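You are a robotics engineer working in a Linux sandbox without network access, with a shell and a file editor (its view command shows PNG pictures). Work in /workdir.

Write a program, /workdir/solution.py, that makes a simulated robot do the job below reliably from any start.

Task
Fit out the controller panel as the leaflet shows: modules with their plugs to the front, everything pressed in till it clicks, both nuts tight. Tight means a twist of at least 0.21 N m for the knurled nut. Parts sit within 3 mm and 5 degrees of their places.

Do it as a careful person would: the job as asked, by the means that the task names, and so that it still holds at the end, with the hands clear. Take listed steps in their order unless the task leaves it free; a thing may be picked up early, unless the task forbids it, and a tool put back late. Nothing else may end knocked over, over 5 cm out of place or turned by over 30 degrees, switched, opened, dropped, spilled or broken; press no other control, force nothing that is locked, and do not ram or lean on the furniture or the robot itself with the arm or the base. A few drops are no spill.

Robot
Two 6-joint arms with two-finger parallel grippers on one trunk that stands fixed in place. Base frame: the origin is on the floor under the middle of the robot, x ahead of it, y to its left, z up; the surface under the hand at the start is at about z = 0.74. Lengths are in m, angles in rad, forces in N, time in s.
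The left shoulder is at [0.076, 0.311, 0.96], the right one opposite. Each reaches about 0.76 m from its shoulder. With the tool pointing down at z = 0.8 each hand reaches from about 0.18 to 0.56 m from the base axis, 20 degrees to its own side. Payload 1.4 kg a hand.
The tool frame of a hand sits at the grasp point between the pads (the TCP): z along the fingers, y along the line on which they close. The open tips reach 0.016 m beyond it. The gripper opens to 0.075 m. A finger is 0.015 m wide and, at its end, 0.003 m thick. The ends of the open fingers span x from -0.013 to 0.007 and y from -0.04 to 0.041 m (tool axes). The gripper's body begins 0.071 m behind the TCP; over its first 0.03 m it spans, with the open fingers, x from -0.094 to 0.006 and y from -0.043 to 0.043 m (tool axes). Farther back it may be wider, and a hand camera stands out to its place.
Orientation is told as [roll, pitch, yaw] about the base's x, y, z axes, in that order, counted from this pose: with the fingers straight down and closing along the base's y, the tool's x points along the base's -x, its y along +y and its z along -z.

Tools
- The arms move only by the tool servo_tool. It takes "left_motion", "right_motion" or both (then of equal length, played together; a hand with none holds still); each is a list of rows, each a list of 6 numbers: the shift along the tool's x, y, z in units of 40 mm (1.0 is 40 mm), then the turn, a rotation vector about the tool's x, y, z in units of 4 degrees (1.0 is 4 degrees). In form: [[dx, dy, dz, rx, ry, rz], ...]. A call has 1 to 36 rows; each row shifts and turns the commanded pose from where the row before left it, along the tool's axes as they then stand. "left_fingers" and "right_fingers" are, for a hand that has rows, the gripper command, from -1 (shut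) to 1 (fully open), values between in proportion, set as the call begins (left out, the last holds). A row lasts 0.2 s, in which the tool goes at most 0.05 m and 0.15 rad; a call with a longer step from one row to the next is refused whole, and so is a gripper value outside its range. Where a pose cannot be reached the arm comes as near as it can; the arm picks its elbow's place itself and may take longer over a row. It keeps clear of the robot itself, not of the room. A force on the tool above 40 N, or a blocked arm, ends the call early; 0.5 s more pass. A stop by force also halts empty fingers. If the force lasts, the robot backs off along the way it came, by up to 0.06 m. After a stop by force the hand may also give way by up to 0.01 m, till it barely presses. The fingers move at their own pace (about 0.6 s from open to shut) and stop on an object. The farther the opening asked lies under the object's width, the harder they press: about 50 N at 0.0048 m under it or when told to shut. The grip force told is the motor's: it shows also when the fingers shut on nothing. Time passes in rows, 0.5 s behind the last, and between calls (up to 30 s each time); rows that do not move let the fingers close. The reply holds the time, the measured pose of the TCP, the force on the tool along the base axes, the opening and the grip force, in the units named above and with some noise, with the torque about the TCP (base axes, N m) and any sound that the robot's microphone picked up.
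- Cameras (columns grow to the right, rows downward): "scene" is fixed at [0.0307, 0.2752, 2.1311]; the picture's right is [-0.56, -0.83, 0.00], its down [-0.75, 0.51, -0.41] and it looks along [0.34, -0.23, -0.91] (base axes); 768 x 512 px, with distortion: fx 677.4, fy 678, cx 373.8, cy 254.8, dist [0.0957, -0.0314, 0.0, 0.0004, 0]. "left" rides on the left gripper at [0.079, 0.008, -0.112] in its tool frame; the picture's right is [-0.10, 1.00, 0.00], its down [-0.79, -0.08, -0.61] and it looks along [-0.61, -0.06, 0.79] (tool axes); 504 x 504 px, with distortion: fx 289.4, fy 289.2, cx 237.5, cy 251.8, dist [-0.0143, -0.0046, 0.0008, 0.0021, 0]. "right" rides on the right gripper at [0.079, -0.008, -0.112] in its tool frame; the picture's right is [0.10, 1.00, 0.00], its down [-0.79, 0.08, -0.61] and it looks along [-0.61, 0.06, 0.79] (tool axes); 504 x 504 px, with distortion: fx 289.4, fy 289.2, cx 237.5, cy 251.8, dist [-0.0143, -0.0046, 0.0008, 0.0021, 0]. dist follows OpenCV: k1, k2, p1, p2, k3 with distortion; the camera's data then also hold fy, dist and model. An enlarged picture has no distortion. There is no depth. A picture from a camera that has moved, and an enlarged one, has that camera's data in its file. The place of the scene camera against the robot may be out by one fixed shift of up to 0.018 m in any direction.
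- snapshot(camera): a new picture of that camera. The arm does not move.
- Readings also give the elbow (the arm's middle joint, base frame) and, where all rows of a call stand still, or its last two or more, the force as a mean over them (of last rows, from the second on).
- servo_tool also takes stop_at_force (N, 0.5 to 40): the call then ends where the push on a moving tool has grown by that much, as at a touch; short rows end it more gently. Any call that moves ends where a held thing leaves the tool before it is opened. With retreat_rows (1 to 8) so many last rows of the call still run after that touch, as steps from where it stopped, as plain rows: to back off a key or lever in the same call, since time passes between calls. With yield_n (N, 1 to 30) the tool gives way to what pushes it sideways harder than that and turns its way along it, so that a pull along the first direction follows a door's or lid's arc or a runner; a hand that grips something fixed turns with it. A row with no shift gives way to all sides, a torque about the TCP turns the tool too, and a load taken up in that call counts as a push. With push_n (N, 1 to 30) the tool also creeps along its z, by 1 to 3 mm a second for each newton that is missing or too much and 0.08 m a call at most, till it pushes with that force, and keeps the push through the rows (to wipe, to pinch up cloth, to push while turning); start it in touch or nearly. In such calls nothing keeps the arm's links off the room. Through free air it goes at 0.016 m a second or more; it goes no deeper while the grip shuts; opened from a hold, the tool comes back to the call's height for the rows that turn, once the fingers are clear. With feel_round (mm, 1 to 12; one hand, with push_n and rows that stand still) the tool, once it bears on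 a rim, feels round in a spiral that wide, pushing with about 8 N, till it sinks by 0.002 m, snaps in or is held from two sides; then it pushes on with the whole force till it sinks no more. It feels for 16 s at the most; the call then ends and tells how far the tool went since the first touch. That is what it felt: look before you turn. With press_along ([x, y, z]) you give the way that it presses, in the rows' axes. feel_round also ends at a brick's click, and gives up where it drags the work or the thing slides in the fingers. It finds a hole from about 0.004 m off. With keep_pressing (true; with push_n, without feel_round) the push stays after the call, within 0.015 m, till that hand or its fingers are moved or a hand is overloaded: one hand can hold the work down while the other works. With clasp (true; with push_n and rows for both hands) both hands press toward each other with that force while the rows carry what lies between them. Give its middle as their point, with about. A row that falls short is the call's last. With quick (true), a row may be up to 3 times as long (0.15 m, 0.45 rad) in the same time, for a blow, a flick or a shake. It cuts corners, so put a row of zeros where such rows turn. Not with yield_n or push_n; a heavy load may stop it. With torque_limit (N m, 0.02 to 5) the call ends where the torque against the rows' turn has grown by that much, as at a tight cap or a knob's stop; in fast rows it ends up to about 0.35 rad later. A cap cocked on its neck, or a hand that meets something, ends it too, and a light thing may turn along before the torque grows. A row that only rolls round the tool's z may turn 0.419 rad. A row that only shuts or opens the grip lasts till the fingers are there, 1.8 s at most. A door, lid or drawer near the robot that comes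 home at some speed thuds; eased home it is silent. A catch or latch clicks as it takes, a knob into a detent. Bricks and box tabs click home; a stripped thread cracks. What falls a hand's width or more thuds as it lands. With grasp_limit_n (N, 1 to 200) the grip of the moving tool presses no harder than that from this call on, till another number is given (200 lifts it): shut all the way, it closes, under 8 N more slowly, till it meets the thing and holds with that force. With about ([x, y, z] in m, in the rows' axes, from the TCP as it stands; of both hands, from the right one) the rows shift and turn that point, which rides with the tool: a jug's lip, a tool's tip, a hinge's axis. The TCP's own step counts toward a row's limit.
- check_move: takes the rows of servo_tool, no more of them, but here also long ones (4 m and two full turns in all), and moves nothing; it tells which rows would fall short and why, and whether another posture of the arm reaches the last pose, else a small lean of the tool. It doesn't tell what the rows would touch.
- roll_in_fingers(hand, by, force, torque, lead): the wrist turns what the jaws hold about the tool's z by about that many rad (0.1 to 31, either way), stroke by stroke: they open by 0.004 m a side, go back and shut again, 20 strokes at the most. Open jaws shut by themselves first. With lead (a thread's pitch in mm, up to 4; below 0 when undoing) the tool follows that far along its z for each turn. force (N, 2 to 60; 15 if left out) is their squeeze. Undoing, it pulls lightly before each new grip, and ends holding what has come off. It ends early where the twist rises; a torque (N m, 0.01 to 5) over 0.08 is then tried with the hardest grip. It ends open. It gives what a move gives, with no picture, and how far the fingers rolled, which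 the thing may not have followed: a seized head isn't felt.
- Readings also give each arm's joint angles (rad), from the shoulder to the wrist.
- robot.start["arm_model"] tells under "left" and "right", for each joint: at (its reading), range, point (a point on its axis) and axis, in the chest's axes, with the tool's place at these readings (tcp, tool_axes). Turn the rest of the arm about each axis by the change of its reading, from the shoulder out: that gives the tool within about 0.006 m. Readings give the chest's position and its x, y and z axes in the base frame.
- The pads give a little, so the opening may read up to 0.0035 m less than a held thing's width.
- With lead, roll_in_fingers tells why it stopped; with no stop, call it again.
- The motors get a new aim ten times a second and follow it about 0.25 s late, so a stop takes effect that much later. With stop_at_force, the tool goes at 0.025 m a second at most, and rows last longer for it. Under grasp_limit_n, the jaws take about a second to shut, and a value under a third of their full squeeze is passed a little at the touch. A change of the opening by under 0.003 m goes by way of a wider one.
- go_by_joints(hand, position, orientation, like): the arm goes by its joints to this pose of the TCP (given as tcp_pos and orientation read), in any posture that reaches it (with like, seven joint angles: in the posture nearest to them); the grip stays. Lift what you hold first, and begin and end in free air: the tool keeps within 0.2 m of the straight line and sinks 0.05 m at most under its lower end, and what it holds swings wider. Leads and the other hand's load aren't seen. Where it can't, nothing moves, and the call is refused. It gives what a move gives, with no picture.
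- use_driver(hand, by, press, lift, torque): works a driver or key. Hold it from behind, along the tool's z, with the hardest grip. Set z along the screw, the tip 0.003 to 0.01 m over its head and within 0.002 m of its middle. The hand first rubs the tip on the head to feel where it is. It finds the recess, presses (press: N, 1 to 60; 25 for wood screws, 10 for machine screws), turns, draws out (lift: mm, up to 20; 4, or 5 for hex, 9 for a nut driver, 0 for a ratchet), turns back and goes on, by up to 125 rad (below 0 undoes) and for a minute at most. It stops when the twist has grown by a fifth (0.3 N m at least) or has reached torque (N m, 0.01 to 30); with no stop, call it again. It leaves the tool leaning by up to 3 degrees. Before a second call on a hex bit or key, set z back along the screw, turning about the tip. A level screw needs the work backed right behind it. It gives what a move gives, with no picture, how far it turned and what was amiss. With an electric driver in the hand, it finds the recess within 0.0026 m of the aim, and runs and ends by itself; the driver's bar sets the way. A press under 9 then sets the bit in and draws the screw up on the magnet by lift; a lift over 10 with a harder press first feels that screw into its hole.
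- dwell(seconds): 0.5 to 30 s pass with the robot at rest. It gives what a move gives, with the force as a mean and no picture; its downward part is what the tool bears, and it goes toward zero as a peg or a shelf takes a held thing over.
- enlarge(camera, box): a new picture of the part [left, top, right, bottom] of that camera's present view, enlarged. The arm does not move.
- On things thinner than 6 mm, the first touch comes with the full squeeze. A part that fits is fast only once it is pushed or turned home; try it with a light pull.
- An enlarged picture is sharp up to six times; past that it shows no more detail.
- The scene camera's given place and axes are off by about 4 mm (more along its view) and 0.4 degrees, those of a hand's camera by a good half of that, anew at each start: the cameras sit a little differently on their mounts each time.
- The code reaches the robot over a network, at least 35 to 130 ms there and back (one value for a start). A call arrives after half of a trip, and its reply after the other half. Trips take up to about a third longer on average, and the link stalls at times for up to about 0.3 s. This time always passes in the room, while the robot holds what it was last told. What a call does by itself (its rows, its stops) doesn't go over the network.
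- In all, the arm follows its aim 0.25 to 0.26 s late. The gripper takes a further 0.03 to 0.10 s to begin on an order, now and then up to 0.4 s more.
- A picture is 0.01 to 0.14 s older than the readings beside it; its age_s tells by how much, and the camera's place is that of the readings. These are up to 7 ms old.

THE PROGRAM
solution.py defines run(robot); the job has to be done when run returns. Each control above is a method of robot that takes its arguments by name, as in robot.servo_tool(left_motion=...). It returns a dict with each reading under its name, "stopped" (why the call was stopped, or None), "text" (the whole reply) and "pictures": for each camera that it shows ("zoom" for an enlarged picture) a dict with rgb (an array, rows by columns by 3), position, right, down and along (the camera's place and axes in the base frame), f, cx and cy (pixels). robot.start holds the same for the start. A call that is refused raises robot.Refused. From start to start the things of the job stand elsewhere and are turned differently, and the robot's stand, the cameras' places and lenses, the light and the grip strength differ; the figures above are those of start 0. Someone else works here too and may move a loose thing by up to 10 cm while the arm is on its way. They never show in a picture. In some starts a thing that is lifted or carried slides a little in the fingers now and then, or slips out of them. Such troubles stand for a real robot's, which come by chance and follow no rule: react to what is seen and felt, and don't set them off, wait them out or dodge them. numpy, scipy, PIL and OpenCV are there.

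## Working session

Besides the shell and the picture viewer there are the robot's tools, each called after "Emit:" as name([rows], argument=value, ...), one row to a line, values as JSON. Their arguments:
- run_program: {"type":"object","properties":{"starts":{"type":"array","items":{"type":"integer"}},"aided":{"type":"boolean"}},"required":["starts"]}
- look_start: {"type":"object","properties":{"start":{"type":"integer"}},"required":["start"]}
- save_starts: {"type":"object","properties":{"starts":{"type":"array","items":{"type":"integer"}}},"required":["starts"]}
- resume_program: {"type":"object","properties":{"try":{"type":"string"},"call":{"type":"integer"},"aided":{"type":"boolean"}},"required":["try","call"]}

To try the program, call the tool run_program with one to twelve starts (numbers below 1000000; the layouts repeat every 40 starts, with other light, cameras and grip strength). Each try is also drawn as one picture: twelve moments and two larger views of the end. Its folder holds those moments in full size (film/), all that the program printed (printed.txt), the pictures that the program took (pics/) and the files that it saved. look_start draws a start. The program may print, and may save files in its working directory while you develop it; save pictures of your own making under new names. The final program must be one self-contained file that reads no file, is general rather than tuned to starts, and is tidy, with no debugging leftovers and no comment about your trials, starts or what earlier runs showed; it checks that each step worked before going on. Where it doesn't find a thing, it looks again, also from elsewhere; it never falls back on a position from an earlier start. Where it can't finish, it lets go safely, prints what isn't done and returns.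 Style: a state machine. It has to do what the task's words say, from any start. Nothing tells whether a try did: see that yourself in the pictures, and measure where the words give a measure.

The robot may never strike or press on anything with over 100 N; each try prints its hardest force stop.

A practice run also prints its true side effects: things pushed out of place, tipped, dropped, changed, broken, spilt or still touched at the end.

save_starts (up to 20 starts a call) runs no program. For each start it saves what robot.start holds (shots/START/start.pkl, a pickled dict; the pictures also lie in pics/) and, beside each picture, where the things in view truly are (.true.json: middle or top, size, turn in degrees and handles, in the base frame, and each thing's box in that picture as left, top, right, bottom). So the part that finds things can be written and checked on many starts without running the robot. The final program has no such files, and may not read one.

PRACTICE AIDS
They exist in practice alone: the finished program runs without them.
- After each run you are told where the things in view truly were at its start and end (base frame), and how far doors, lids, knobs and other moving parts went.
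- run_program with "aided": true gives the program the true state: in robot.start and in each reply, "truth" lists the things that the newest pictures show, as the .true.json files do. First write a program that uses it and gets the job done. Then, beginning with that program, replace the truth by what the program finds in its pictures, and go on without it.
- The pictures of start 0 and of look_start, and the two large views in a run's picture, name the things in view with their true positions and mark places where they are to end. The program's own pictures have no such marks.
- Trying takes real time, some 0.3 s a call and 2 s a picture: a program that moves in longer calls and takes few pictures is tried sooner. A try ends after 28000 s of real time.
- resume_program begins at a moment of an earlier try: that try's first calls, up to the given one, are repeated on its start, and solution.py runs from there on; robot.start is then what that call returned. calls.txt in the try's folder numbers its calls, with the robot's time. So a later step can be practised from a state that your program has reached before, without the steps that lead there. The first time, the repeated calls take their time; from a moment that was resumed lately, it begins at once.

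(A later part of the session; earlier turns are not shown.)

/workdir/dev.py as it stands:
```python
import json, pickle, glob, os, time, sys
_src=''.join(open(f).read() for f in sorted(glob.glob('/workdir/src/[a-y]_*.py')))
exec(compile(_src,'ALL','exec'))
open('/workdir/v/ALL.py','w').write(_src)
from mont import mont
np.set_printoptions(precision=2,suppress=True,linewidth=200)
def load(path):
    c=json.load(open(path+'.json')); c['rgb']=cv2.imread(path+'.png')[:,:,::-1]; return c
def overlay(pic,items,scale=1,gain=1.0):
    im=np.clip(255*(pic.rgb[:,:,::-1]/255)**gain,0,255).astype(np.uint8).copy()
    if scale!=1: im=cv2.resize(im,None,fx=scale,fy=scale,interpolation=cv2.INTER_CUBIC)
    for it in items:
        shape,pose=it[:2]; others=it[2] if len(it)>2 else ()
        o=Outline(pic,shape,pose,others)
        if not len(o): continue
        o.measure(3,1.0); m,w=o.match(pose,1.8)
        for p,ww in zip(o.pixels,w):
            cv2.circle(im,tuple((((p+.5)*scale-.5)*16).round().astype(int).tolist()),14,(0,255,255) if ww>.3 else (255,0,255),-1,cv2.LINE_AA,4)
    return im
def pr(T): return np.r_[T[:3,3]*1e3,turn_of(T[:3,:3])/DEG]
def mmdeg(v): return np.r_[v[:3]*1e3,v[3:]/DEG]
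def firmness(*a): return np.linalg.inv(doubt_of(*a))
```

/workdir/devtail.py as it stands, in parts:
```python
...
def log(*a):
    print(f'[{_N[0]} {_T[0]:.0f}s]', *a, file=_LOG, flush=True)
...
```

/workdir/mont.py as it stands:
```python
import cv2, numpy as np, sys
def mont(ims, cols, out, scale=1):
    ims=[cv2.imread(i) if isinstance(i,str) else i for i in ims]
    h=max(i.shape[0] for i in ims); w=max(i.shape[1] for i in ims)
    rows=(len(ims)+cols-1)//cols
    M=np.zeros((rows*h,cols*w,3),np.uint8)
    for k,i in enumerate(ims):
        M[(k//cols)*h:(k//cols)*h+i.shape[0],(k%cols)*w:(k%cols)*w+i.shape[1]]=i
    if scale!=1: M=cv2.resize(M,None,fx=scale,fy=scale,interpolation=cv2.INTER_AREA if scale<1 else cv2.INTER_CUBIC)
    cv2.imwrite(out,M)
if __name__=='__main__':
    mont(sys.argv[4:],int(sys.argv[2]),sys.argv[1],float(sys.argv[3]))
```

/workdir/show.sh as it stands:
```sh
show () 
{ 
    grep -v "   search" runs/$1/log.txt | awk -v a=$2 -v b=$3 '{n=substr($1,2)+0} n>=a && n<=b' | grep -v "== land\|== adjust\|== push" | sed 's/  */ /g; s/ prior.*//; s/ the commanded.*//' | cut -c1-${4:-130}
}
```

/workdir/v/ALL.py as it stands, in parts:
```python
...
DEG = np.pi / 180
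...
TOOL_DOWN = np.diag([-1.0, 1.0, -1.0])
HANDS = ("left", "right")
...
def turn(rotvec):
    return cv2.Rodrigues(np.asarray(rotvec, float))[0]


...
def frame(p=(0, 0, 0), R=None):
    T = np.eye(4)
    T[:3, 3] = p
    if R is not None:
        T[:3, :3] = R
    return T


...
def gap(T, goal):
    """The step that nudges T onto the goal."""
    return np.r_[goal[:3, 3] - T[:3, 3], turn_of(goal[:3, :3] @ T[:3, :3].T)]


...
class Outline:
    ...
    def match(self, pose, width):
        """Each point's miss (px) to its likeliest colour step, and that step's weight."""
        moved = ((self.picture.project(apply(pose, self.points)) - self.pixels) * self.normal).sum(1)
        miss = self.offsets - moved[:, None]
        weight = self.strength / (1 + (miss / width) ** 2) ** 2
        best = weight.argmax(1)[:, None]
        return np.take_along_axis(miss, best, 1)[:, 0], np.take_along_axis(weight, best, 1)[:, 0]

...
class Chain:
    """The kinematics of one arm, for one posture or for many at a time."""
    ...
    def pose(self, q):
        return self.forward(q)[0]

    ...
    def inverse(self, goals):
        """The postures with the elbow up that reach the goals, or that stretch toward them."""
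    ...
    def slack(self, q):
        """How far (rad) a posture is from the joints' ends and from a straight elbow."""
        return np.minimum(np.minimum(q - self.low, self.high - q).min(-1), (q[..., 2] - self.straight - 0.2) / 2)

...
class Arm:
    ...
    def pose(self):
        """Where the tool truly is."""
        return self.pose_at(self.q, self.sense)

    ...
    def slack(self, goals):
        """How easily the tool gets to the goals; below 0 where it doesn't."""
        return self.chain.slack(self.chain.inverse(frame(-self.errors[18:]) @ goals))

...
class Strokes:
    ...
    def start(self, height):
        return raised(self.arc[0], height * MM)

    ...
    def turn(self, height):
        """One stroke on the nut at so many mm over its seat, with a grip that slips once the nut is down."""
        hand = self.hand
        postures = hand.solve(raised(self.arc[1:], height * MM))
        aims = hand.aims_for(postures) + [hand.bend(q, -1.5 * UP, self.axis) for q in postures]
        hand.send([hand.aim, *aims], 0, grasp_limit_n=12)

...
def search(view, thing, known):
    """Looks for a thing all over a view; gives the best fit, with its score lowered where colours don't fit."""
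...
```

```bash
cd /workdir && cat > an12.py <<'EOF'
from dev import *
import sys
def tp(r,s): return frame(r[s+'_tcp_pos'], Rotation.from_euler('xyz',r[s+'_orientation']).as_matrix()@TOOL_DOWN)
def calls(run):
    R=pickle.load(open(f'runs/{run}/rec.pkl','rb')); st=R['start']
    ch={s:Chain(st['arm_model'][s],frame(st['chest position'])) for s in HANDS}
    cmd={s:tp(st,s) for s in HANDS}; act=dict(cmd)
    for i,(n,k,r) in enumerate(R['rec'],1):
        if n=='servo_tool':
            for s in HANDS:
                if s+'_motion' in k:
                    seq=[cmd[s]]
                    for row in k[s+'_motion']:
                        row=np.array(row); seq.append(seq[-1]@frame(row[:3]*.04,turn(row[3:]*4*DEG)))
                    yield dict(i=i,s=s,seq=seq,before=act[s],after=tp(r,s),stop=r['stopped'],r=r,k=k,ch=ch[s])
                    act[s]=tp(r,s); cmd[s]=act[s] if r['stopped'] else seq[-1]
        elif n=='go_by_joints':
            s=k['hand']; cmd[s]=frame(k['position'],Rotation.from_euler('xyz',k['orientation']).as_matrix()@TOOL_DOWN); act[s]=tp(r,s)
if __name__=='__main__':
    rows=[]
    for run in sorted(glob.glob(f'runs/{sys.argv[1]}_start*')):
        for c in calls(run[5:]):
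            g=gap(c['after'],c['seq'][-1]); gb=gap(c['before'],c['seq'][-1])
            if np.linalg.norm(g[:3])>.07 and len(c['seq'])<17 and (not c['stop'] or 'blocked' in c['stop']):
                dq=c['ch'].inverse(c['seq'][-1])-c['ch'].inverse(c['after'])
                rows.append((run[9:],c['i'],c['s'][0],len(c['seq'])-1,np.linalg.norm(g[:3])*1e3,np.linalg.norm(g[3:])/DEG,np.linalg.norm(gb[:3])*1e3,np.linalg.norm(gb[3:])/DEG,bool(c['stop']),dq*1e3,c['ch'].inverse(c['seq'][-1]),c['ch'].slack(c['ch'].inverse(c['seq'][-1]))))
    pickle.dump(rows,open('v/rows.pkl','wb'))
    print(len(rows),sum(r[8] for r in rows))
    for lo in range(70,135,5):
        these=[r for r in rows if lo<=r[4]<lo+5]; print('gap',lo,len(these),sum(r[8] for r in these))
    for lo in range(8,24,1):
        these=[r for r in rows if lo<=r[5]<lo+1]; print('deg',lo,len(these),sum(r[8] for r in these))
EOF
python an12.py 013
```

```text
434 105
gap 70 7 0
gap 75 2 1
gap 80 5 0
gap 85 10 0
gap 90 22 0
gap 95 37 1
gap 100 73 2
gap 105 70 11
gap 110 122 26
gap 115 49 28
gap 120 29 29
gap 125 7 7
gap 130 0 0
deg 8 0 0
deg 9 0 0
deg 10 2 0
deg 11 6 1
deg 12 7 0
deg 13 9 0
deg 14 15 0
deg 15 29 0
deg 16 117 15
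deg 17 127 13
deg 18 55 20
deg 19 33 24
deg 20 19 18
deg 21 6 6
deg 22 7 7
deg 23 0 0
```

```bash
cd /workdir && cat > an13.py <<'EOF'
from dev import *
rows=pickle.load(open('v/rows.pkl','rb'))
np.set_printoptions(precision=0,suppress=True,linewidth=200)
im=np.full((700,900,3),255,np.uint8)
for r in rows:
    x=int((r[6]-70)*12); y=int(680-(r[7]-8)*40)
    cv2.circle(im,(x,y),4,(0,0,255) if r[8] else (0,160,0),-1 if r[2]=='l' else 1)
for v in range(70,141,10): cv2.putText(im,str(v),((v-70)*12,695),0,.4,(0,0,0)); cv2.line(im,((v-70)*12,0),((v-70)*12,680),(220,220,220))
for v in range(8,25,2): cv2.putText(im,str(v),(0,680-(v-8)*40),0,.4,(0,0,0)); cv2.line(im,(20,680-(v-8)*40),(900,680-(v-8)*40),(220,220,220))
im2=np.full((700,900,3),255,np.uint8)
for r in rows:
    x=int((r[4]-70)*12); y=int(680-(r[5]-8)*40)
    cv2.circle(im2,(x,y),4,(0,0,255) if r[8] else (0,160,0),-1 if r[2]=='l' else 1)
for v in range(70,141,10): cv2.putText(im2,str(v),((v-70)*12,695),0,.4,(0,0,0)); cv2.line(im2,((v-70)*12,0),((v-70)*12,680),(220,220,220))
for v in range(8,25,2): cv2.putText(im2,str(v),(0,680-(v-8)*40),0,.4,(0,0,0)); cv2.line(im2,(20,680-(v-8)*40),(900,680-(v-8)*40),(220,220,220))
cv2.imwrite('v/a.png',np.hstack([im,im2]))
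for r in sorted(rows,key=lambda r:r[4]):
    if r[8] and r[4]<112: print(r[0],r[1],r[2],r[3],f'after {r[4]:.0f} {r[5]:.1f} before {r[6]:.0f} {r[7]:.1f} dq',r[9],f'slack {r[11]:.2f}')
EOF
python an13.py
```

```text
start0 1283 l 1 after 79 11.9 before 6 0.7 dq [   2. -156.   39.  -91.   -2.    3.] slack -0.06
start11 450 l 6 after 98 17.8 before 96 16.6 dq [ -3.  74.  36. 198. -34.  -3.] slack 0.29
start14 380 l 6 after 105 16.5 before 107 16.2 dq [ -6.  95.  33. 152. -28. -14.] slack 0.25
start7 263 r 6 after 105 16.6 before 106 16.2 dq [  5.  86.  55. 145. -54.   8.] slack 0.24
start14 340 l 6 after 105 16.9 before 106 16.6 dq [ -4.  82.  50. 154. -27. -15.] slack 0.28
start14 330 l 6 after 106 16.9 before 107 16.6 dq [ -5.  88.  42. 156. -25. -18.] slack 0.29
start14 370 l 6 after 108 17.1 before 112 17.0 dq [ -5.  93.  40. 159. -24. -13.] slack 0.23
start14 505 l 6 after 109 17.9 before 111 18.0 dq [ -6.  96.  58. 153. -13. -17.] slack 0.31
start14 390 l 6 after 109 17.1 before 113 17.1 dq [ -9.  91.  46. 155. -36. -11.] slack 0.27
start3 133 l 6 after 109 17.4 before 117 17.6 dq [-11.  95.  50. 150. -75.   2.] slack 0.26
start0 407 l 6 after 109 16.9 before 112 16.8 dq [ -6.  94.  51. 144. -21. -15.] slack 0.28
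start7 379 l 6 after 109 18.5 before 105 17.4 dq [-11.  86.  51. 179. -52.  -9.] slack 0.35
start14 360 l 6 after 110 17.3 before 114 16.5 dq [ -7.  94.  39. 162. -35. -13.] slack 0.28
start0 181 l 6 after 110 16.8 before 115 16.8 dq [ -4.  94.  58. 139. -17.  -7.] slack 0.33
start0 88 l 6 after 110 18.1 before 117 17.6 dq [ -15.   99.   59.  140. -125.    8.] slack 0.27
start0 610 l 6 after 110 18.1 before 115 18.6 dq [ -7. 103.  62. 150. -15.  -8.] slack 0.35
start14 350 l 6 after 110 16.9 before 112 16.9 dq [ -4.  97.  44. 149. -29. -11.] slack 0.27
start0 419 l 6 after 110 16.6 before 115 16.5 dq [ -7.  92.  65. 128. -29.  -9.] slack 0.25
start0 201 l 6 after 111 16.6 before 116 16.4 dq [ -7. 111.  56. 119. -17.  -8.] slack 0.15
start0 191 l 6 after 111 16.5 before 111 16.8 dq [-11. 109.  56. 118. -31. -10.] slack 0.27
start0 439 l 6 after 112 16.7 before 109 15.8 dq [ -8. 100.  59. 127. -37.  -9.] slack 0.23
```

View /workdir/v/a.png

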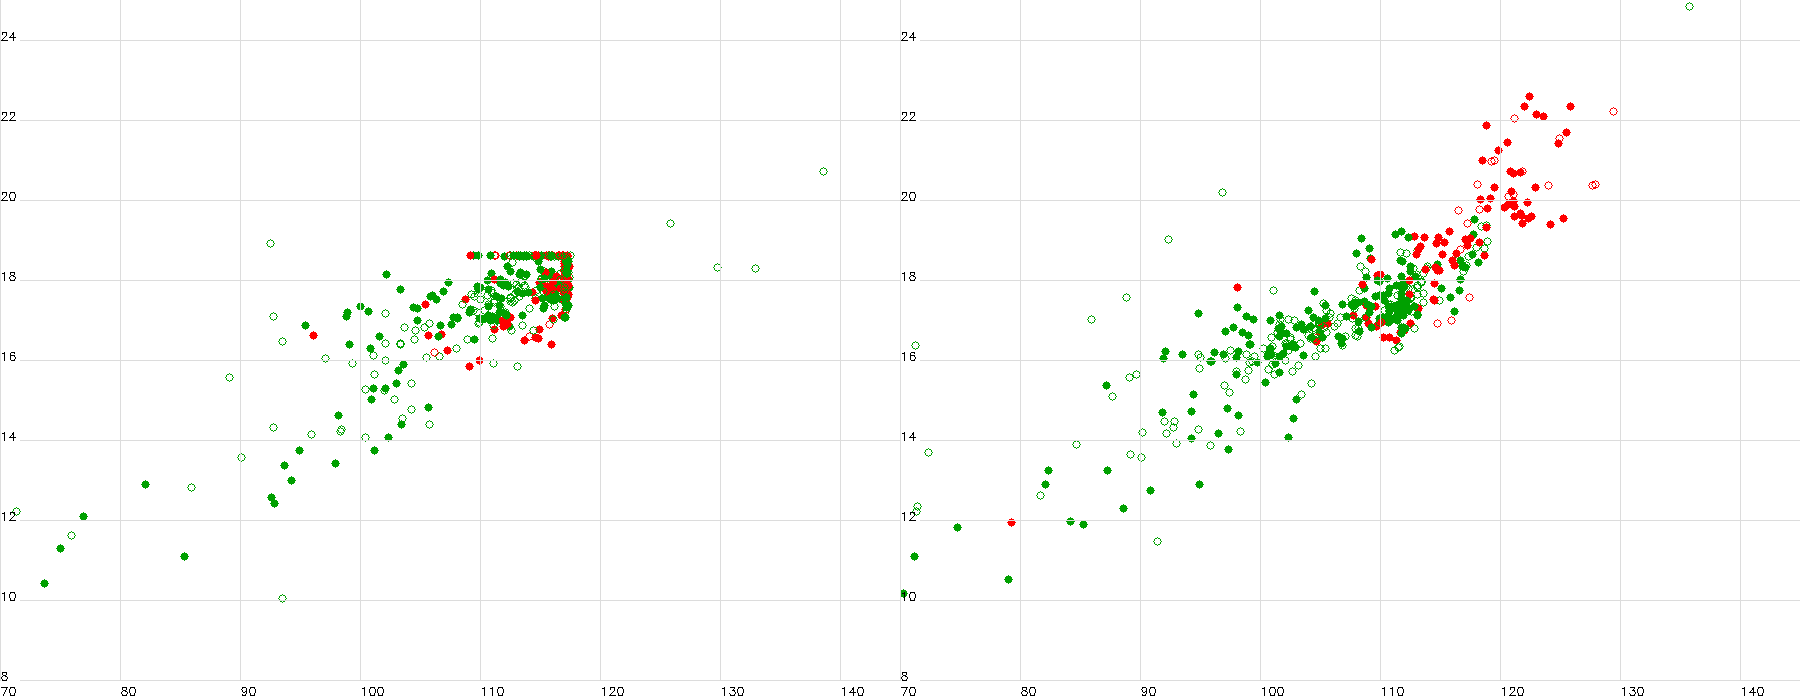

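```bash
cd /workdir && cat > an14.py <<'EOF'
from an12 import *
X=[];Y=[];N=[]
for run in sorted(glob.glob('runs/013_start*')+glob.glob('runs/012_start*')+glob.glob('runs/011_start*')+glob.glob('runs/009_start*')):
    if not os.path.exists(run+'/rec.pkl'): continue
    for c in calls(run[5:]):
        g=gap(c['after'],c['seq'][-1]); gb=gap(c['before'],c['seq'][-1])
        if np.linalg.norm(g[:3])>.07 and len(c['seq'])<17 and len(c['seq'])>3 and (not c['stop'] or 'blocked' in c['stop']) and np.linalg.norm(gap(c['before'],c['after'])[:3])<.02:
            ch=c['ch']; qa=ch.inverse(c['seq'][-1]); qb=ch.inverse(c['before']); qf=ch.inverse(c['after'])
            ref=qb if c['stop'] else qf
            gg=gap(ch.pose(ref),c['seq'][-1])
            Q=ch.inverse(np.array(c['seq']))
            last=np.linalg.norm(gap(c['seq'][-2],c['seq'][-1])[:3])
            f={f'dq{j}':abs(qa-ref)[j]*1e3 for j in range(6)}
            f.update(maxdq=np.abs(qa-ref).max()*1e3,norm=np.linalg.norm(qa-ref)*1e3,sum=np.abs(qa-ref).sum()*1e3,mm=np.linalg.norm(gg[:3])*1e3,deg=np.linalg.norm(gg[3:])/DEG,dx=gg[0]*1e3,dy=gg[1]*1e3,dz=gg[2]*1e3,last=last*1e3,rows=len(c['seq'])-1,
                     lean=np.degrees(np.arccos(-c['before'][2,2])),x=c['before'][0,3]*1e3,y=c['before'][1,3]*1e3,z=c['before'][2,3]*1e3,zaim=c['seq'][-1][2,3]*1e3,slack=ch.slack(qa),q0=qa[0],q1=qa[1],q2=qa[2],q3=qa[3],q4=qa[4])
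            X.append(f);Y.append(bool(c['stop']));N.append((run[5:],c['i'],c['s']))
Y=np.array(Y); print(len(Y),Y.sum())
pickle.dump((X,Y,N),open('v/blk.pkl','wb'))
for k in X[0]:
    v=np.array([f[k] for f in X]); o=np.argsort(v); y=Y[o]
    err=np.cumsum(y)+((~y).sum()-np.cumsum(~y)); err2=len(y)-err
    b=err.argmin(); b2=err2.argmin()
    print(k,'above',round(v[o][b],2),err[b],'| below',round(v[o][b2],2),err2[b2])
EOF
python an14.py
```

```text
507 120
dq0 above 10.37 104 | below 0.02 121
dq1 above 199.44 120 | below 55.46 121
dq2 above 88.35 103 | below 8.64 118
dq3 above 161.09 115 | below 3.05 121
dq4 above 173.91 120 | below 0.23 121
dq5 above 19.96 116 | below 0.01 120
maxdq above 168.74 115 | below 62.88 121
norm above 230.3 115 | below 97.0 121
sum above 447.63 118 | below 181.0 121
mm above 113.98 55 | below 70.26 121
deg above 17.61 111 | below 9.09 121
dx above -17.64 120 | below -101.73 121
dy above 35.83 106 | below -45.92 121
dz above -53.64 120 | below -94.03 88
last above 14.41 112 | below 0.13 119
rows above 15 120 | below 5 120
lean above 72.88 120 | below 14.84 121
x above 614.3 97 | below 502.2 121
y above 162.1 120 | below -244.0 121
z above 865.6 120 | below 759.5 121
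zaim above 778.97 120 | below 665.72 121
slack above 0.68 120 | below -0.06 121
q0 above 0.9 120 | below -0.08 121
q1 above 1.23 116 | below 0.77 121
q2 above 1.8 120 | below 0.38 121
q3 above 1.6 120 | below -0.58 121
q4 above 2.38 120 | below 0.54 121
```

```bash
cd /workdir && cat > seq.py <<'EOF'
import sys,re,glob
pat=sys.argv[1]; 
for run in sys.argv[2:]:
  for f in sorted(glob.glob(f'runs/{run}*/log.txt'),key=lambda f:int(re.search(r'start(\d+)',f)[1])):
    cur=None; out=[]
    def flush():
        if cur and re.search(pat,cur) and out: print(f.split('/')[1][4:],cur,':',' '.join(out))
    for l in open(f):
        m=re.match(r'\[(\d+) (\d+)s\] (.*)',l)
        if not m: continue
        c,t,x=m[1],m[2],m[3].strip(); x=re.sub(r'\s+',' ',x).replace('[ ','[')
        if x.startswith('=='):
            w=x.split(' ',2); st=w[1]; nm=w[2] if len(w)>2 else ''
            if st=='choose': continue
            if nm!=cur: flush(); cur=nm; out=[]
            if st in('press','push','back_off','set_down','look_around','find','fitted','pick','hover','reach_nut','tighten'): out.append({'press':'\n    PRESS','push':'PUSH','pick':'\n   pick','hover':'hov'}.get(st,st)+(f'@{c}' if st in('press','push','pick','look_around','back_off','reach_nut') else ''))
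            if st=='screw': out.append('s')
            if st=='land': out.append('.')
        elif 'heard: snap' in x: out.append('SNAP')
        elif x.startswith('TROUBLE'): out.append('!'+('blk' if 'blocked' in x else 'slip' if 'slipped' in x else 'left' if 'left the' in x else 'F40'))
        elif x.startswith('off seat'): out.append('off'+x[9:])
        elif re.match(r'(left|right) lean \d+ to',x): out.append('('+re.sub(r' tip.*skew \d+','',x).replace('left lean ','L').replace('right lean ','R').split(' cost')[0]+')')
        elif x.startswith('pressed'): out.append(x.split()[1]+x.split()[3]+'/'+x.split()[5]+'N')
        elif 'GIVING' in x: out.append('GIVEUP')
    flush()
EOF
python seq.py '(white|yellow|blue|red) module' 013_start2 013_start5 013_start8 013_start9 013_start11 | cut -c1-330
```

```text
start2 white module : 
   pick@77 (L40 to 0 seat dz 6) hov . PUSH@89 l39/7.0N off[-0. 0.1 0.2 0.1 -0.1 -0.3] 
    PRESS@95 l56/15.3N l55/15.3N off[0. -0. 0.2 0. -0.1 -0.5] 
    PRESS@103 l55/15.3N l55/15.3N off[-0.1 0. 0.3 -0. -0.1 -0.4] 
    PRESS@111 l55/15.3N l55/15.3N off[-0.6 -0.3 0.5 -0. 0. 0. ] fitted
start2 yellow module : 
   pick@121 (L45 to 0 seat dz 6) hov . PUSH@133 l46/7.0N off[-0.1 0.2 5.3 5. -0.2 0.1] 
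    PRESS@139 SNAP l60/15.0N off[-0.3 -0.3 0.4 -0.3 -0. 0.1] fitted
start2 blue module : 
   pick@148 (L52 to 0 seat dz 6) hov . PUSH@160 l50/7.0N off[-0.7 0.1 5.5 6. -0.2 0. ] 
    PRESS@166 SNAP l55/13.7N off[0.2 -0.3 0.8 -2.4 0. -0.5] fitted
start2 red module : 
   pick@175 set_down 
   pick@191 (R40 to 0 seat dz 6) hov . PUSH@203 r40/7.0N off[0.3 -0.3 4.2 4.1 0.3 -0. ] 
    PRESS@209 !blk 
    PRESS@216 SNAP r40/13.3N off[-0.1 -0.6 1.2 -4.5 -0.4 -0. ] fitted
start5 white module : 
   pick@48 (L40 to -0 seat dz 6) hov . PUSH@60 l40/7.0N off[-0.1 -0.3 4.9 5.7 0.5 -0.3] 
    PRESS@66 l35/13.4N SNAP l35/13.4N off[-0.4 -0.3 0.8 -0.3 0.1 -0. ] fitted
start5 yellow module : 
   pick@76 (L44 to -0 seat dz 6) hov . . PUSH@90 l45/7.0N off[0.2 0.1 4.4 6.6 0.3 0.9] 
    PRESS@96 SNAP l51/12.4N off[0.2 -0.5 0.6 -3.9 0.2 -0.1] fitted
start5 blue module : 
   pick@105 set_down 
   pick@121 (R69 to 89 seat dz 0) hov . . PUSH@135 r69/12.2N r69/12.2N . PUSH@141 r68/12.2N r68/12.2N off[-0.2 -0.1 4. -0.4 -1.6 0.7] 
    PRESS@149 SNAP r55/12.7N off[-0.3 -0.3 0.6 1.9 0.1 0.1] fitted
start5 red module : 
   pick@159 set_down 
   pick@175 (R67 to 90 seat dz 6) hov . PUSH@187 r68/7.0N off[-0.5 -0.3 5.2 2.5 -0.5 0.9] 
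    PRESS@193 r60/13.6N SNAP r59/13.6N off[-2.2 -0.6 1.9 1. -0.5 -0.1] fitted
start8 white module : 
   pick@48 (L51 to -0 seat dz 6) hov . PUSH@60 l50/7.0N off[0.5 -0.5 4.9 5.5 -0.2 0.2] 
    PRESS@66 l55/14.3N SNAP l55/14.3N off[-0.6 -0.3 1.3 -2. 0.2 -0.3] fitted
start8 yellow module : 
   pick@76 (L45 to -0 seat dz 6) hov . PUSH@88 l45/7.0N off[0.8 -0.6 3.8 5.4 -0.2 -0.1] 
    PRESS@94 l51/13.5N SNAP l50/13.5N off[0.7 -0.4 0.4 -2.4 -0. -0.4] fitted
start8 blue module : 
   pick@104 !slip find 
   pick@122 (L50 to 0 seat dz 6) hov . PUSH@135 l50/7.0N off[0.8 -0.2 4.3 4. -0.2 0.1] 
    PRESS@141 SNAP l56/13.1N off[0.3 -0.4 1. -5.4 -0.2 -0.1] fitted
start8 red module : 
   pick@150 (L55 to 0 seat dz 6) hov . PUSH@162 l55/7.0N off[2.4 -1.2 3.6 5.1 0.9 -0.2] 
    PRESS@168 l61/12.8N l60/12.8N off[0.8 -0.1 2.8 -7.1 1.1 -0.5] 
    PRESS@176 SNAP l61/12.9N off[0.1 -0.2 1. -1.4 1.3 0.1] fitted
start9 white module : 
   pick@55 !slip find 
   pick@75 set_down 
   pick@91 (L40 to -0 seat dz 6) hov !slip find 
   pick@114 set_down 
   pick@129 set_down 
   pick@145 set_down GIVEUP
start9 yellow module : 
   pick@162 (L39 to -0 seat dz 0) hov . PUSH@174 l39/11.5N SNAP l38/11.5N off[0.1 -0.1 0.2 -0.1 -0.3 0.1] fitted
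start9 blue module : 
   pick@183 (L59 to -0 seat dz 6) hov . PUSH@195 l59/7.0N off[1. -0.3 5. 6.6 0.4 0.1] 
    PRESS@201 !blk 
    PRESS@209 !blk 
    PRESS@216 r54/12.6N SNAP r52/12.6N off[1.2 -0.9 -1.8 -3.1 4. -0.7] fitted
start9 red module : 
   pick@227 set_down 
   pick@243 set_down 
   pick@258 set_down 
   pick@273 set_down 
   pick@288 set_down 
   pick@303 set_down 
   pick@318 set_down 
   pick@333 set_down GIVEUP
start11 white module : 
   pick@50 (L41 to 0 seat dz 6) hov . PUSH@63 l40/7.0N off[0.4 -0.7 4.2 6.4 0.4 0. ] 
    PRESS@69 SNAP !blk 
    PRESS@76 l40/12.5N l39/12.5N off[-0.2 -0.2 1.1 -4.8 0.7 -0.1] 
    PRESS@84 !blk 
    PRESS@91 l35/13.1N l34/13.1N off[-0.3 -0.2 0.5 -0.5 -0.4 -0.5] fitted
start11 yellow module : 
   pick@101 (L45 to 0 seat dz 6) hov . PUSH@113 l45/7.0N off[1.3 -1.1 4.2 5.7 -0.2 -0.6] 
    PRESS@119 !blk 
    PRESS@126 SNAP l42/12.0N off[0.3 -1.5 -0.2 -0.4 -0.5 -0.3] fitted
start11 blue module : 
   pick@135 (L44 to 0 seat dz 6) hov . . PUSH@149 l43/7.0N off[1. -0.6 3.8 6.6 1. 0.2] 
    PRESS@155 !blk 
    PRESS@163 r55/12.3N SNAP r53/12.3N off[1. -1.5 -1.3 -3.8 3.9 -2.3] fitted
start11 red module : 
   pick@174 (L55 to 0 seat dz 6) hov . . . PUSH@190 l55/7.0N off[1.2 -0.5 5.2 4.8 0.1 0.3] 
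    PRESS@196 !blk 
    PRESS@204 r39/12.6N r37/12.6N off[-0.2 -0.3 2.1 -6.4 -0.5 -0.1] 
    PRESS@212 SNAP !blk 
    PRESS@219 !blk 
    PRESS@226 r49/12.7N r48/12.7N off[-0.2 -0.3 2.1 -6.4 -0.5 -0.1] look_around@234 find find 
   pick@294 
   pick@301 
    PRESS@308 !blk look_around@317 
   pick@321 (R51 to 74 seat dz 6) hov . PUSH@334 r52/7.0N r52/7.0N . PUSH@340 r52/7.0N r52/7.0N . PUSH@346 r52/7.0N r52/7.0N off[1.1 5.9 5. 2.2 3.9 0.6] 
   pick@357 set_down GIVEUP
```

```bash
cd /workdir && sed -n 1,220p src/c_parts.py
```

```text
# ---------------------------------------------------------------- the things of the job (mm)

PAINT = {
    "grey": (115, 122, 128), "white": (215, 218, 218), "yellow": (200, 175, 40), "blue": (45, 90, 185),
    "red": (175, 50, 48), "orange": (220, 125, 45), "teal": (40, 150, 158), "green": (60, 155, 72),
    "black": (46, 47, 50), "socket": (75, 72, 72), "plate": (185, 180, 165), "steel": (155, 158, 155),
    "brass": (182, 143, 47), "mirror": (0, 0, 0),
}

# The panel's frame lies in the middle of its plate, on the table, with x pointing away from the robot.
BAYS = [(43.5, 62.0 - 31.0 * i, 16.0) for i in range(5)]
RELAY_SOCKETS = [(-46.6, 96.0 - 30.0 * i, 19.4) for i in range(4)]
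FUSE_HOLDERS = [(-46.6, -72.0 - 26.0 * i, 21.4) for i in range(3)]
STUDS = [(-46.6, 128.0), (-46.6, -26.0)]
STUD_SHOULDER = 54.1
STUD_TOP = 78.0
BAR_HOLE = 77.0
MODULE_SOCKET = -12.6


def panel_shape():
    shape = Shape().box((7.4, 79.2), around(0, 83.8), (3, BAYS[0][2]), PAINT["black"])
    shape.box(around(1, 84), around(0, 154), (0, 3), PAINT["plate"], creases=False)
    for x, y, z in BAYS:
        shape.opening(rectangle(around(x, 23.1), around(y, 11.25)), z, PAINT["black"])
    for x, y, z in RELAY_SOCKETS:
        shape.box(around(x, 22.9), around(y, 12.9), (3, z), PAINT["socket"])
        for side in (-1, 1):
            shape.opening(rectangle(around(x, 9.05), around(y + side * 6.5, 1.12)), z, PAINT["socket"])
    for x, y, z in FUSE_HOLDERS:
        shape.box(around(x, 19.8), around(y, 7.9), (3, z), PAINT["black"])
        for side in (-1, 1):
            shape.opening(rectangle(around(x + side * 7.95, 4.2), around(y, 0.92)), z, PAINT["black"])
    for side in (-1, 1):
        shape.box((21.1, 65.1), sorted((side * 101.0, side * 125.4)), (3, 29.5), PAINT["steel"])
        shape.box((21.1, 65.1), sorted((side * 125.4, side * 137.6)), (3, 29.5), PAINT["blue"])
    for x, y in STUDS:
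        shape.prism(polygon(x, y, 7, 6), 3, STUD_SHOULDER, PAINT["steel"])
        shape.prism(polygon(x, y, 4, 16), STUD_SHOULDER, STUD_TOP, PAINT["steel"], smooth=True, creases=False)
    return shape


def module_shape(paint):
    shape = Shape().box(around(0, 28), around(0, 14), (10, 64), paint, radius=1.0)
    shape.box(around(0, 22), around(0, 11), (0, 10), PAINT["black"])
    return shape.opening(rectangle(around(MODULE_SOCKET, 9.6), around(0, 6.25)), 64, paint)


def plug_shape(paint):
    shape = Shape().box(around(0, 12), around(0, 9), (6, 21.8), paint, radius=1.0)
    return shape.box(around(0, 8), around(0, 6), (0, 6), PAINT["black"])


def relay_shape(paint):
    shape = Shape().box(around(0, 14), around(0, 11), (8.6, 40), paint, radius=1.3)
    shape.box(around(0, 14), around(0, 11), (6, 8.6), PAINT["black"])
    for side in (-1, 1):
        shape.box(around(0, 8), around(side * 6.5, 0.8), (0, 6), None)
    return shape


def fuse_shape(paint):
    shape = Shape().box(around(0, 14.5), around(0, 4.5), (11, 32), paint, radius=1.1)
    for side in (-1, 1):
        shape.box(around(side * 7.9, 3.9), around(0, 0.8), (0, 11), None)
    return shape


def bar_shape(paint):
    shape = Shape().box(around(0, 91), around(0, 11), (0, 8), paint, radius=0.5)
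    for side in (-1, 1):
        shape.opening(polygon(side * BAR_HOLE, 0, 4.6, 12), 8, paint)
    return shape


def nut_shape(paint):
    shape = Shape().prism(polygon(0, 0, 12.85, 24), 7, 15.1, paint, smooth=True)
    shape.prism(polygon(0, 0, 13.85, 24), 5.05, 14.2, paint, smooth=True, creases=False, flanks=PAINT["mirror"])
    shape.prism(polygon(0, 0, 8, 12), 0, 7, paint, smooth=True, creases=False)
    return shape.opening(polygon(0, 0, 4.4, 12), 15.1, paint)


def rack_shape(length, height):
    shape = Shape().box(around(0, 20), around(0, length / 2), (0, height), PAINT["black"])
    for side in (-1, 1):
        shape.box(around(0, 7), sorted((side * length / 2, side * (length / 2 + 11))), (0, 3), PAINT["black"])
    return shape


def rest_shape():
    shape = Shape().box(around(0, 6), around(0, 41), (0, 3), PAINT["black"])
    for side in (-1, 1):
        shape.box(around(0, 20), around(side * 45, 4), (0, 10), PAINT["black"])
    return shape


@dataclasses.dataclass(frozen=True)
class Kind:
    """A sort of part. Its frame lies under its middle."""

    name: str
    make: object
    height: float
    foot: float  # how far it reaches into its socket
    touch: float  # how far above its seat it first meets the panel
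    catch: float  # how far above its seat it stays till it is pressed or screwed home
    period: float  # the turn after which it looks the same
    depths: tuple  # how far under its top the fingertips may go
    skews: tuple = (0,)  # by how many degrees the fingers may come down askew and turn it as they shut


MODULE = Kind("module", module_shape, 64, 10, 10, 4, 2 * np.pi, (20, 17, 14), (0, -20, 20))
PLUG = Kind("plug", plug_shape, 22, 6, 6, 4, np.pi, (13.5, 11))
RELAY = Kind("relay", relay_shape, 40, 5.6, 6, 4, np.pi, (20, 17, 14, 11))
FUSE = Kind("fuse", fuse_shape, 32, 11, 11, 4, np.pi, (17, 14, 7.5))
BAR = Kind("bar", bar_shape, 8, 0, STUD_TOP - STUD_SHOULDER, 0, np.pi, (13, 10, 6.5), (0, -15, 15, -30, 30, -45, 45))
NUT = Kind("nut", nut_shape, 15.1, 0, STUD_TOP - STUD_SHOULDER - BAR.height, 7, 0, (13,))


class Thing:
    """Something on the table, with its pose and the doubt about that pose as far as they are known."""

    def __init__(self, name, shape, loose=False):
        self.name, self.shape, self.loose = name, shape, loose
        self.pose = self.doubt = None

    def lies(self, pose, doubt=None):
        self.pose, self.doubt = pose, doubt
        return self


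class Part(Thing):
    """A part to be fitted, with its seat in the panel's frame."""

    def __init__(self, kind, colour, panel, x, y, rim, yaw=0.0):
        super().__init__(f"{colour} {kind.name}", kind.make(PAINT[colour]), True)
        self.kind, self.colour, self.panel = kind, colour, panel
        self.seat = shift(x, y, rim - kind.foot) @ yawed(yaw)

    @property
    def goal(self):
        return self.panel.pose @ self.seat

    @property
    def footing(self):
        """Its pose as it would be if it lay level."""
        up = self.pose[:3, :3] @ upward_axis(self.pose)
        middle = apply(self.pose, self.shape.solids[0][2].mean(0))
        level = nudged(self.pose, np.r_[0, 0, 0, turn_between(up, UP)], middle)
        low = [apply(pose, self.shape.corners)[:, 2].min() for pose in (self.pose, level)]
        return raised(level, max(low[0], TABLE_Z) - low[1])

    @property
    def started(self):
        """Whether it stands in its socket or on its stud, be it home or not."""
        off = self.off_seat(self.pose)
        return (np.abs(off[:2]).max() < 4 * MM and off[2] < 0.93 * self.kind.touch * MM
                and np.linalg.norm(off[3:]) < 12 * DEG)

    def nearest_seat(self, pose):
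        """The seat, turned as near to a pose as the part's symmetry lets it be."""
        yaw = yaw_of(inv(self.goal) @ pose)
        return self.goal @ yawed(yaw - (wrapped(yaw, self.kind.period) if self.kind.period else 0))

    def off_seat(self, pose):
        return gap(self.nearest_seat(pose), pose)


def parts_list(panel):
    """The parts in the leaflet's order."""
    colours = ("grey", "white", "yellow", "blue", "red")
    modules = [Part(MODULE, colour, panel, *bay) for colour, bay in zip(colours, BAYS)]
    plugs = [Part(PLUG, colour, panel, x + MODULE_SOCKET, y, z - MODULE.foot + MODULE.height)
             for colour, (x, y, z) in zip(colours, BAYS)]
    relays = [Part(RELAY, colour, panel, *socket)
              for colour, socket in zip(("orange", "teal", "teal", "orange"), RELAY_SOCKETS)]
    fuses = [Part(FUSE, colour, panel, *holder) for colour, holder in zip(("yellow", "green", "red"), FUSE_HOLDERS)]
    bar = Part(BAR, "steel", panel, *np.mean(STUDS, 0), STUD_SHOULDER, np.pi / 2)
    nuts = [Part(NUT, "brass", panel, *stud, STUD_SHOULDER + BAR.height) for stud in STUDS]
    return modules + plugs + relays + fuses + [bar] + nuts


# ---------------------------------------------------------------- the gripper (mm, in the tool's frame)

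FINGER_TIP = np.array([7.0, 0.0, 16.0])
PAD = np.array([(x, 0, z) for x in np.arange(-23, 7.1, 1.5) for z in np.arange(-14, 16.1, 1.5)
                if x > max(-15 + 0.91 * (z - 3.7), -15 + 0.6 * (z - 3.7))])


@functools.lru_cache(maxsize=None)
def gripper_shape(opening, camera=True):
    """The gripper, with or without its camera, at an opening in whole millimetres."""
    shape = Shape()
    knee = [(7.2, 0, -11.3), (7.2, 7.5, -11.3), (-24, 0, -11.3), (-24, 7.5, -11.3)]
    tip = [(7, 0, 16), (7, 2.9, 16), (-3.8, 0, 16), (-3.8, 2.9, 16), (-15, 0, 3.7), (-15, 5, 3.7)]
    root = [(7.2, 0, -66), (7.2, 26, -66), (7.2, 26, -55), (-42, 0, -40), (-75, 0, -66), (-75, 26, -66)]
    for side, piece in itertools.product((-1, 1), (tip + knee, knee + root)):
        shape.hull([(x, side * (y + opening / 2), z) for x, y, z in piece])
    shape.box((-94, 8), around(0, 45), (-101, -64), None)
    shape.box((-80, -8), around(0, 36), (-190, -101), None)
    if not camera:
        return shape
    shape.box((-8, 70), around(0, 12), (-135, -105), None)
    cube = np.array(list(itertools.product((-14, 14), (-22, 22), (-26, 2))))
    return shape.hull(cube @ turn([0, -37.6 * DEG, 0]).T + (79, 0, -112))


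def finger_edges(opening):
    """Those edges of the two fingers that the hand's camera sees."""
    shape = Shape()
    outline = np.array([(-41.6, 0, -40), (-14.9, 0, 3.7), (-3.75, 0, 15.8), (7, 0, 16), (7, 2.84, 16),
                        (7.2, 7.5, -11.3), (7.2, 25.7, -55)]) * MM
    for side in (-1, 1):
        line = (outline + (0, opening / 2, 0)) * (1, side, 1)
        for i, ends in enumerate(zip(line, line[1:])):
            face = (0, -side, 0) if i < 3 else (1, 0, 0)
            shape.edge(*ends[::-side], face, face, PAINT["black"], 0, True)
    return shape
```

```bash
cd /workdir && cat > an15.py <<'EOF'
from an12 import *
import re
for run in sorted(glob.glob('runs/0*_start*')):
    if not os.path.exists(run+'/rec.pkl'): continue
    try:
        for c in calls(run[5:]):
            if c['stop'] and 'blocked' in c['stop']:
                n=int(re.search(r'row (\d+)',c['stop'])[1])
                if n!=len(c['seq'])-1: print(run,c['i'],n,len(c['seq'])-1,[int(np.linalg.norm(gap(c['before'],T)[:3])*1e3) for T in c['seq']])
    except Exception as e: pass
EOF
python an15.py; . ./show.sh; grep -n "== .* red \(plug\|module\)" runs/013_start3/log.txt | awk '{print $1,$4,$5,$6}' | cut -d[ -f2 | tr '\n' ';' | cut -c1-900; echo; show 013_start3 246 400 | grep -A400 "pick red module" | grep -v "fit#\|== " | grep -B0 -A0 "" | sed -n 1,12p
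```

```text
runs/013_start0 1281 7 11 [8, 8, 35, 62, 73, 74, 74, 75, 75, 76, 79, 82]
runs/013_start5 489 16 17 [22, 32, 40, 40, 46, 80, 109, 140, 183, 217, 252, 287, 323, 358, 383, 384, 384, 384]
246 plan red module;247 approach red module;249 pick red module;255 carry red module;255 hover red module;259 land red module;261 push red module;263 let_go red module;266 check red module;267 press red module;272 recover red module;275 choose red module;275 press red module;280 recover red module;283 choose red module;283 press red module;287 recover red module;290 choose red module;290 press red module;297 check red module;298 fitted red module;298 choose red module;451 plan red plug;451 approach red plug;453 pick red plug;459 carry red plug;459 hover red plug;463 land red plug;465 push red plug;466 recover red plug;469 carry red plug;469 hover red plug;473 land red plug;475 adjust red plug;475 land red plug;477 push red plug;478 recover red plug;481 carry red plug;481 hover red plug;485 land red plug;487 adjust red plug;487 land red plug;489 back_off red plug;491 hover red plug;495 la

[255 381s] opening 27.4 hold vs plan [-1.2 -0.4 1.7 -0.4 0. 0. ]
[255 381s] left lean 55 to -0 tip [ 5. 0. 48.] skew 0 seat dz 6 cost 3.7
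[261 391s] in place [ 0.2 -0.2 9. 4.7 -0.5 0.2]
[261 391s] miss [ 0.2 -0.2 -1. 0.2 -0.5 0.2] F [ 3.5 -4.4 3.4]
[262 393s] pressed l lean 55 asked 7.0 step [0. 0. 0.] got [-5. 3.9 -5.8] moved [-0.2 -0.3 -4.7 0.2 0.4 -0.1]
[263 393s] in place [ 0.6 -0.1 6.7 4.9 -0.3 0.3]
[263 393s] read [ 0.3 1.7 3.6 5. -0. 0.2] hardest 11.9
[267 397s] off seat [ 0.8 -0.4 5.4 6.3 1. 0.3]
[272 414s] >> servo_tool stopped in row 6 (right hand): the arm was blocked (hand on something outside);
[272 414s] TROUBLE stopped in row 6 (right hand): the arm was blocked (hand on something outside);
[279 424s] pressed r lean 60 asked 13.7 step [-2. 7.4 -0. ] got [ 1.1 3.3 -10.5] moved [-0. 1.1 -5.7 -0.4 0.3 -0.5]
[280 428s] >> servo_tool stopped in row 15 (right hand): the arm was blocked (hand on something outside);
```

```bash
cd /workdir && python seq.py '(red module|plug)' 013_start3 013_start7 013_start8 | cut -c1-260
```

```text
start3 red module : 
   pick@249 (L55 to -0 seat dz 6) hov . PUSH@261 l55/7.0N off[0.8 -0.4 5.4 6.3 1. 0.3] 
    PRESS@267 !blk 
    PRESS@275 r60/13.7N !blk 
    PRESS@283 SNAP !blk 
    PRESS@290 r60/13.7N r59/13.7N off[0.3 -0.6 -1.1 1.3 3. 1.1] fitted
start3 grey plug : 
   pick@301 (L36 to -0 seat dz 0) hov . . . . PUSH@319 l35/15.3N l34/15.3N . . PUSH@327 SNAP l35/15.3N off[-1. -0.3 1.4 0.7 -2. 0.9] fitted
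start3 white plug : 
   pick@334 (L42 to -0 seat dz 0) hov . PUSH@346 SNAP l41/14.0N off[-0.3 0. -0.3 0.3 1.1 -0.4] fitted
start3 yellow plug : 
   pick@353 (L42 to -0 seat dz 0) hov . . PUSH@367 SNAP l42/13.7N off[0.8 -0. -0.5 -0.8 -0.8 -0.8] fitted
start3 blue plug : 
   pick@374 (L45 to 0 seat dz 0) hov . PUSH@386 SNAP !blk (L45 to -0 seat dz 0) hov . . PUSH@398 SNAP !blk (L45 to -0 seat dz 0) hov . . PUSH@410 SNAP !blk (L45 to -0 seat dz 0) hov . . PUSH@422 SNAP !blk (L45 to -0 seat dz 0) hov . . PUSH@434 SNAP !blk (L45 t
start3 red plug : 
   pick@453 (L51 to -0 seat dz 0) hov . PUSH@465 SNAP !blk (L55 to -0 seat dz 0) hov . . PUSH@477 SNAP !blk (L55 to -0 seat dz 0) hov . . back_off@489 hov . . . back_off@501 set_down 
   pick@513 (R45 to -0 seat dz 0) hov . back_off@525 hov . back_off@533 set_down 
   pick@544 (R42 to -1 seat dz 0) hov . back_off@556 hov . back_off@564 set_down 
   pick@575 (R41 to -0 seat dz 0) GIVEUP set_down
start7 red module : 
   pick@282 (L60 to 0 seat dz 6) hov . PUSH@294 l59/7.0N off[-0.9 -0.5 2.3 5.4 4.3 -0.2] 
    PRESS@300 SNAP r40/12.9N off[-0.8 -0.1 0.9 -0.1 -0.5 0. ] fitted
start7 grey plug : 
   pick@311 (L36 to -0 seat dz 2) hov . . PUSH@325 SNAP l35/13.4N off[-0.1 -0.1 -0.1 -0.3 0.7 0.1] fitted
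start7 white plug : 
   pick@332 (L41 to 0 seat dz 0) hov . . PUSH@346 SNAP l40/12.7N off[0.8 0.1 -0.2 -0.7 -0. 0.2] fitted
start7 blue plug : 
   pick@353 (L50 to 0 seat dz 0) hov . back_off@366 hov . . . PUSH@378 !blk (L50 to 0 seat dz 0) hov . PUSH@388 SNAP l50/11.4N off[1.1 0.2 -0.2 -0.7 0.9 0.8] fitted
start7 red plug : 
   pick@395 (L55 to 0 seat dz 2) hov . PUSH@408 SNAP !blk (L55 to 0 seat dz 2) hov . PUSH@418 SNAP !blk (L55 to 0 seat dz 2) hov . . . PUSH@432 !blk (L55 to 0 seat dz 0) hov . . . . PUSH@448 !blk (L55 to 0 seat dz 0) hov . . PUSH@460 !blk (L55 to 0 seat dz 0) 
start8 red module : 
   pick@150 (L55 to 0 seat dz 6) hov . PUSH@162 l55/7.0N off[2.4 -1.2 3.6 5.1 0.9 -0.2] 
    PRESS@168 l61/12.8N l60/12.8N off[0.8 -0.1 2.8 -7.1 1.1 -0.5] 
    PRESS@176 SNAP l61/12.9N off[0.1 -0.2 1. -1.4 1.3 0.1] fitted
start8 grey plug : 
   pick@185 (L36 to -0 seat dz 0) hov . . PUSH@199 SNAP l35/14.0N off[-0.9 -0.3 1.1 0.6 -1.9 0.4] fitted
start8 white plug : 
   pick@206 (L41 to 0 seat dz 0) hov . . PUSH@220 SNAP l40/13.0N off[0.1 -0.1 -0.1 -0.5 0.3 0.2] fitted
start8 yellow plug : 
   pick@227 (L42 to -0 seat dz 0) hov . . PUSH@241 SNAP l42/12.6N off[0.5 0. -0.1 -0.9 -0.1 0.7] fitted
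start8 blue plug : 
   pick@248 (L44 to 0 seat dz 0) hov . . . PUSH@264 SNAP l44/12.4N off[1.8 0.7 -0.4 -0.7 0.6 1.1] fitted
start8 red plug : 
   pick@271 (L49 to 0 seat dz 0) hov . PUSH@283 SNAP !blk (L48 to -0 seat dz 0) hov . . PUSH@295 l45/11.9N l45/11.9N off[-2.7 -0.1 1.1 -0.8 2.2 0.4] 
    PRESS@303 SNAP l60/13.0N off[0.1 2. 0.9 -0.2 -0.3 9.4] fitted
```

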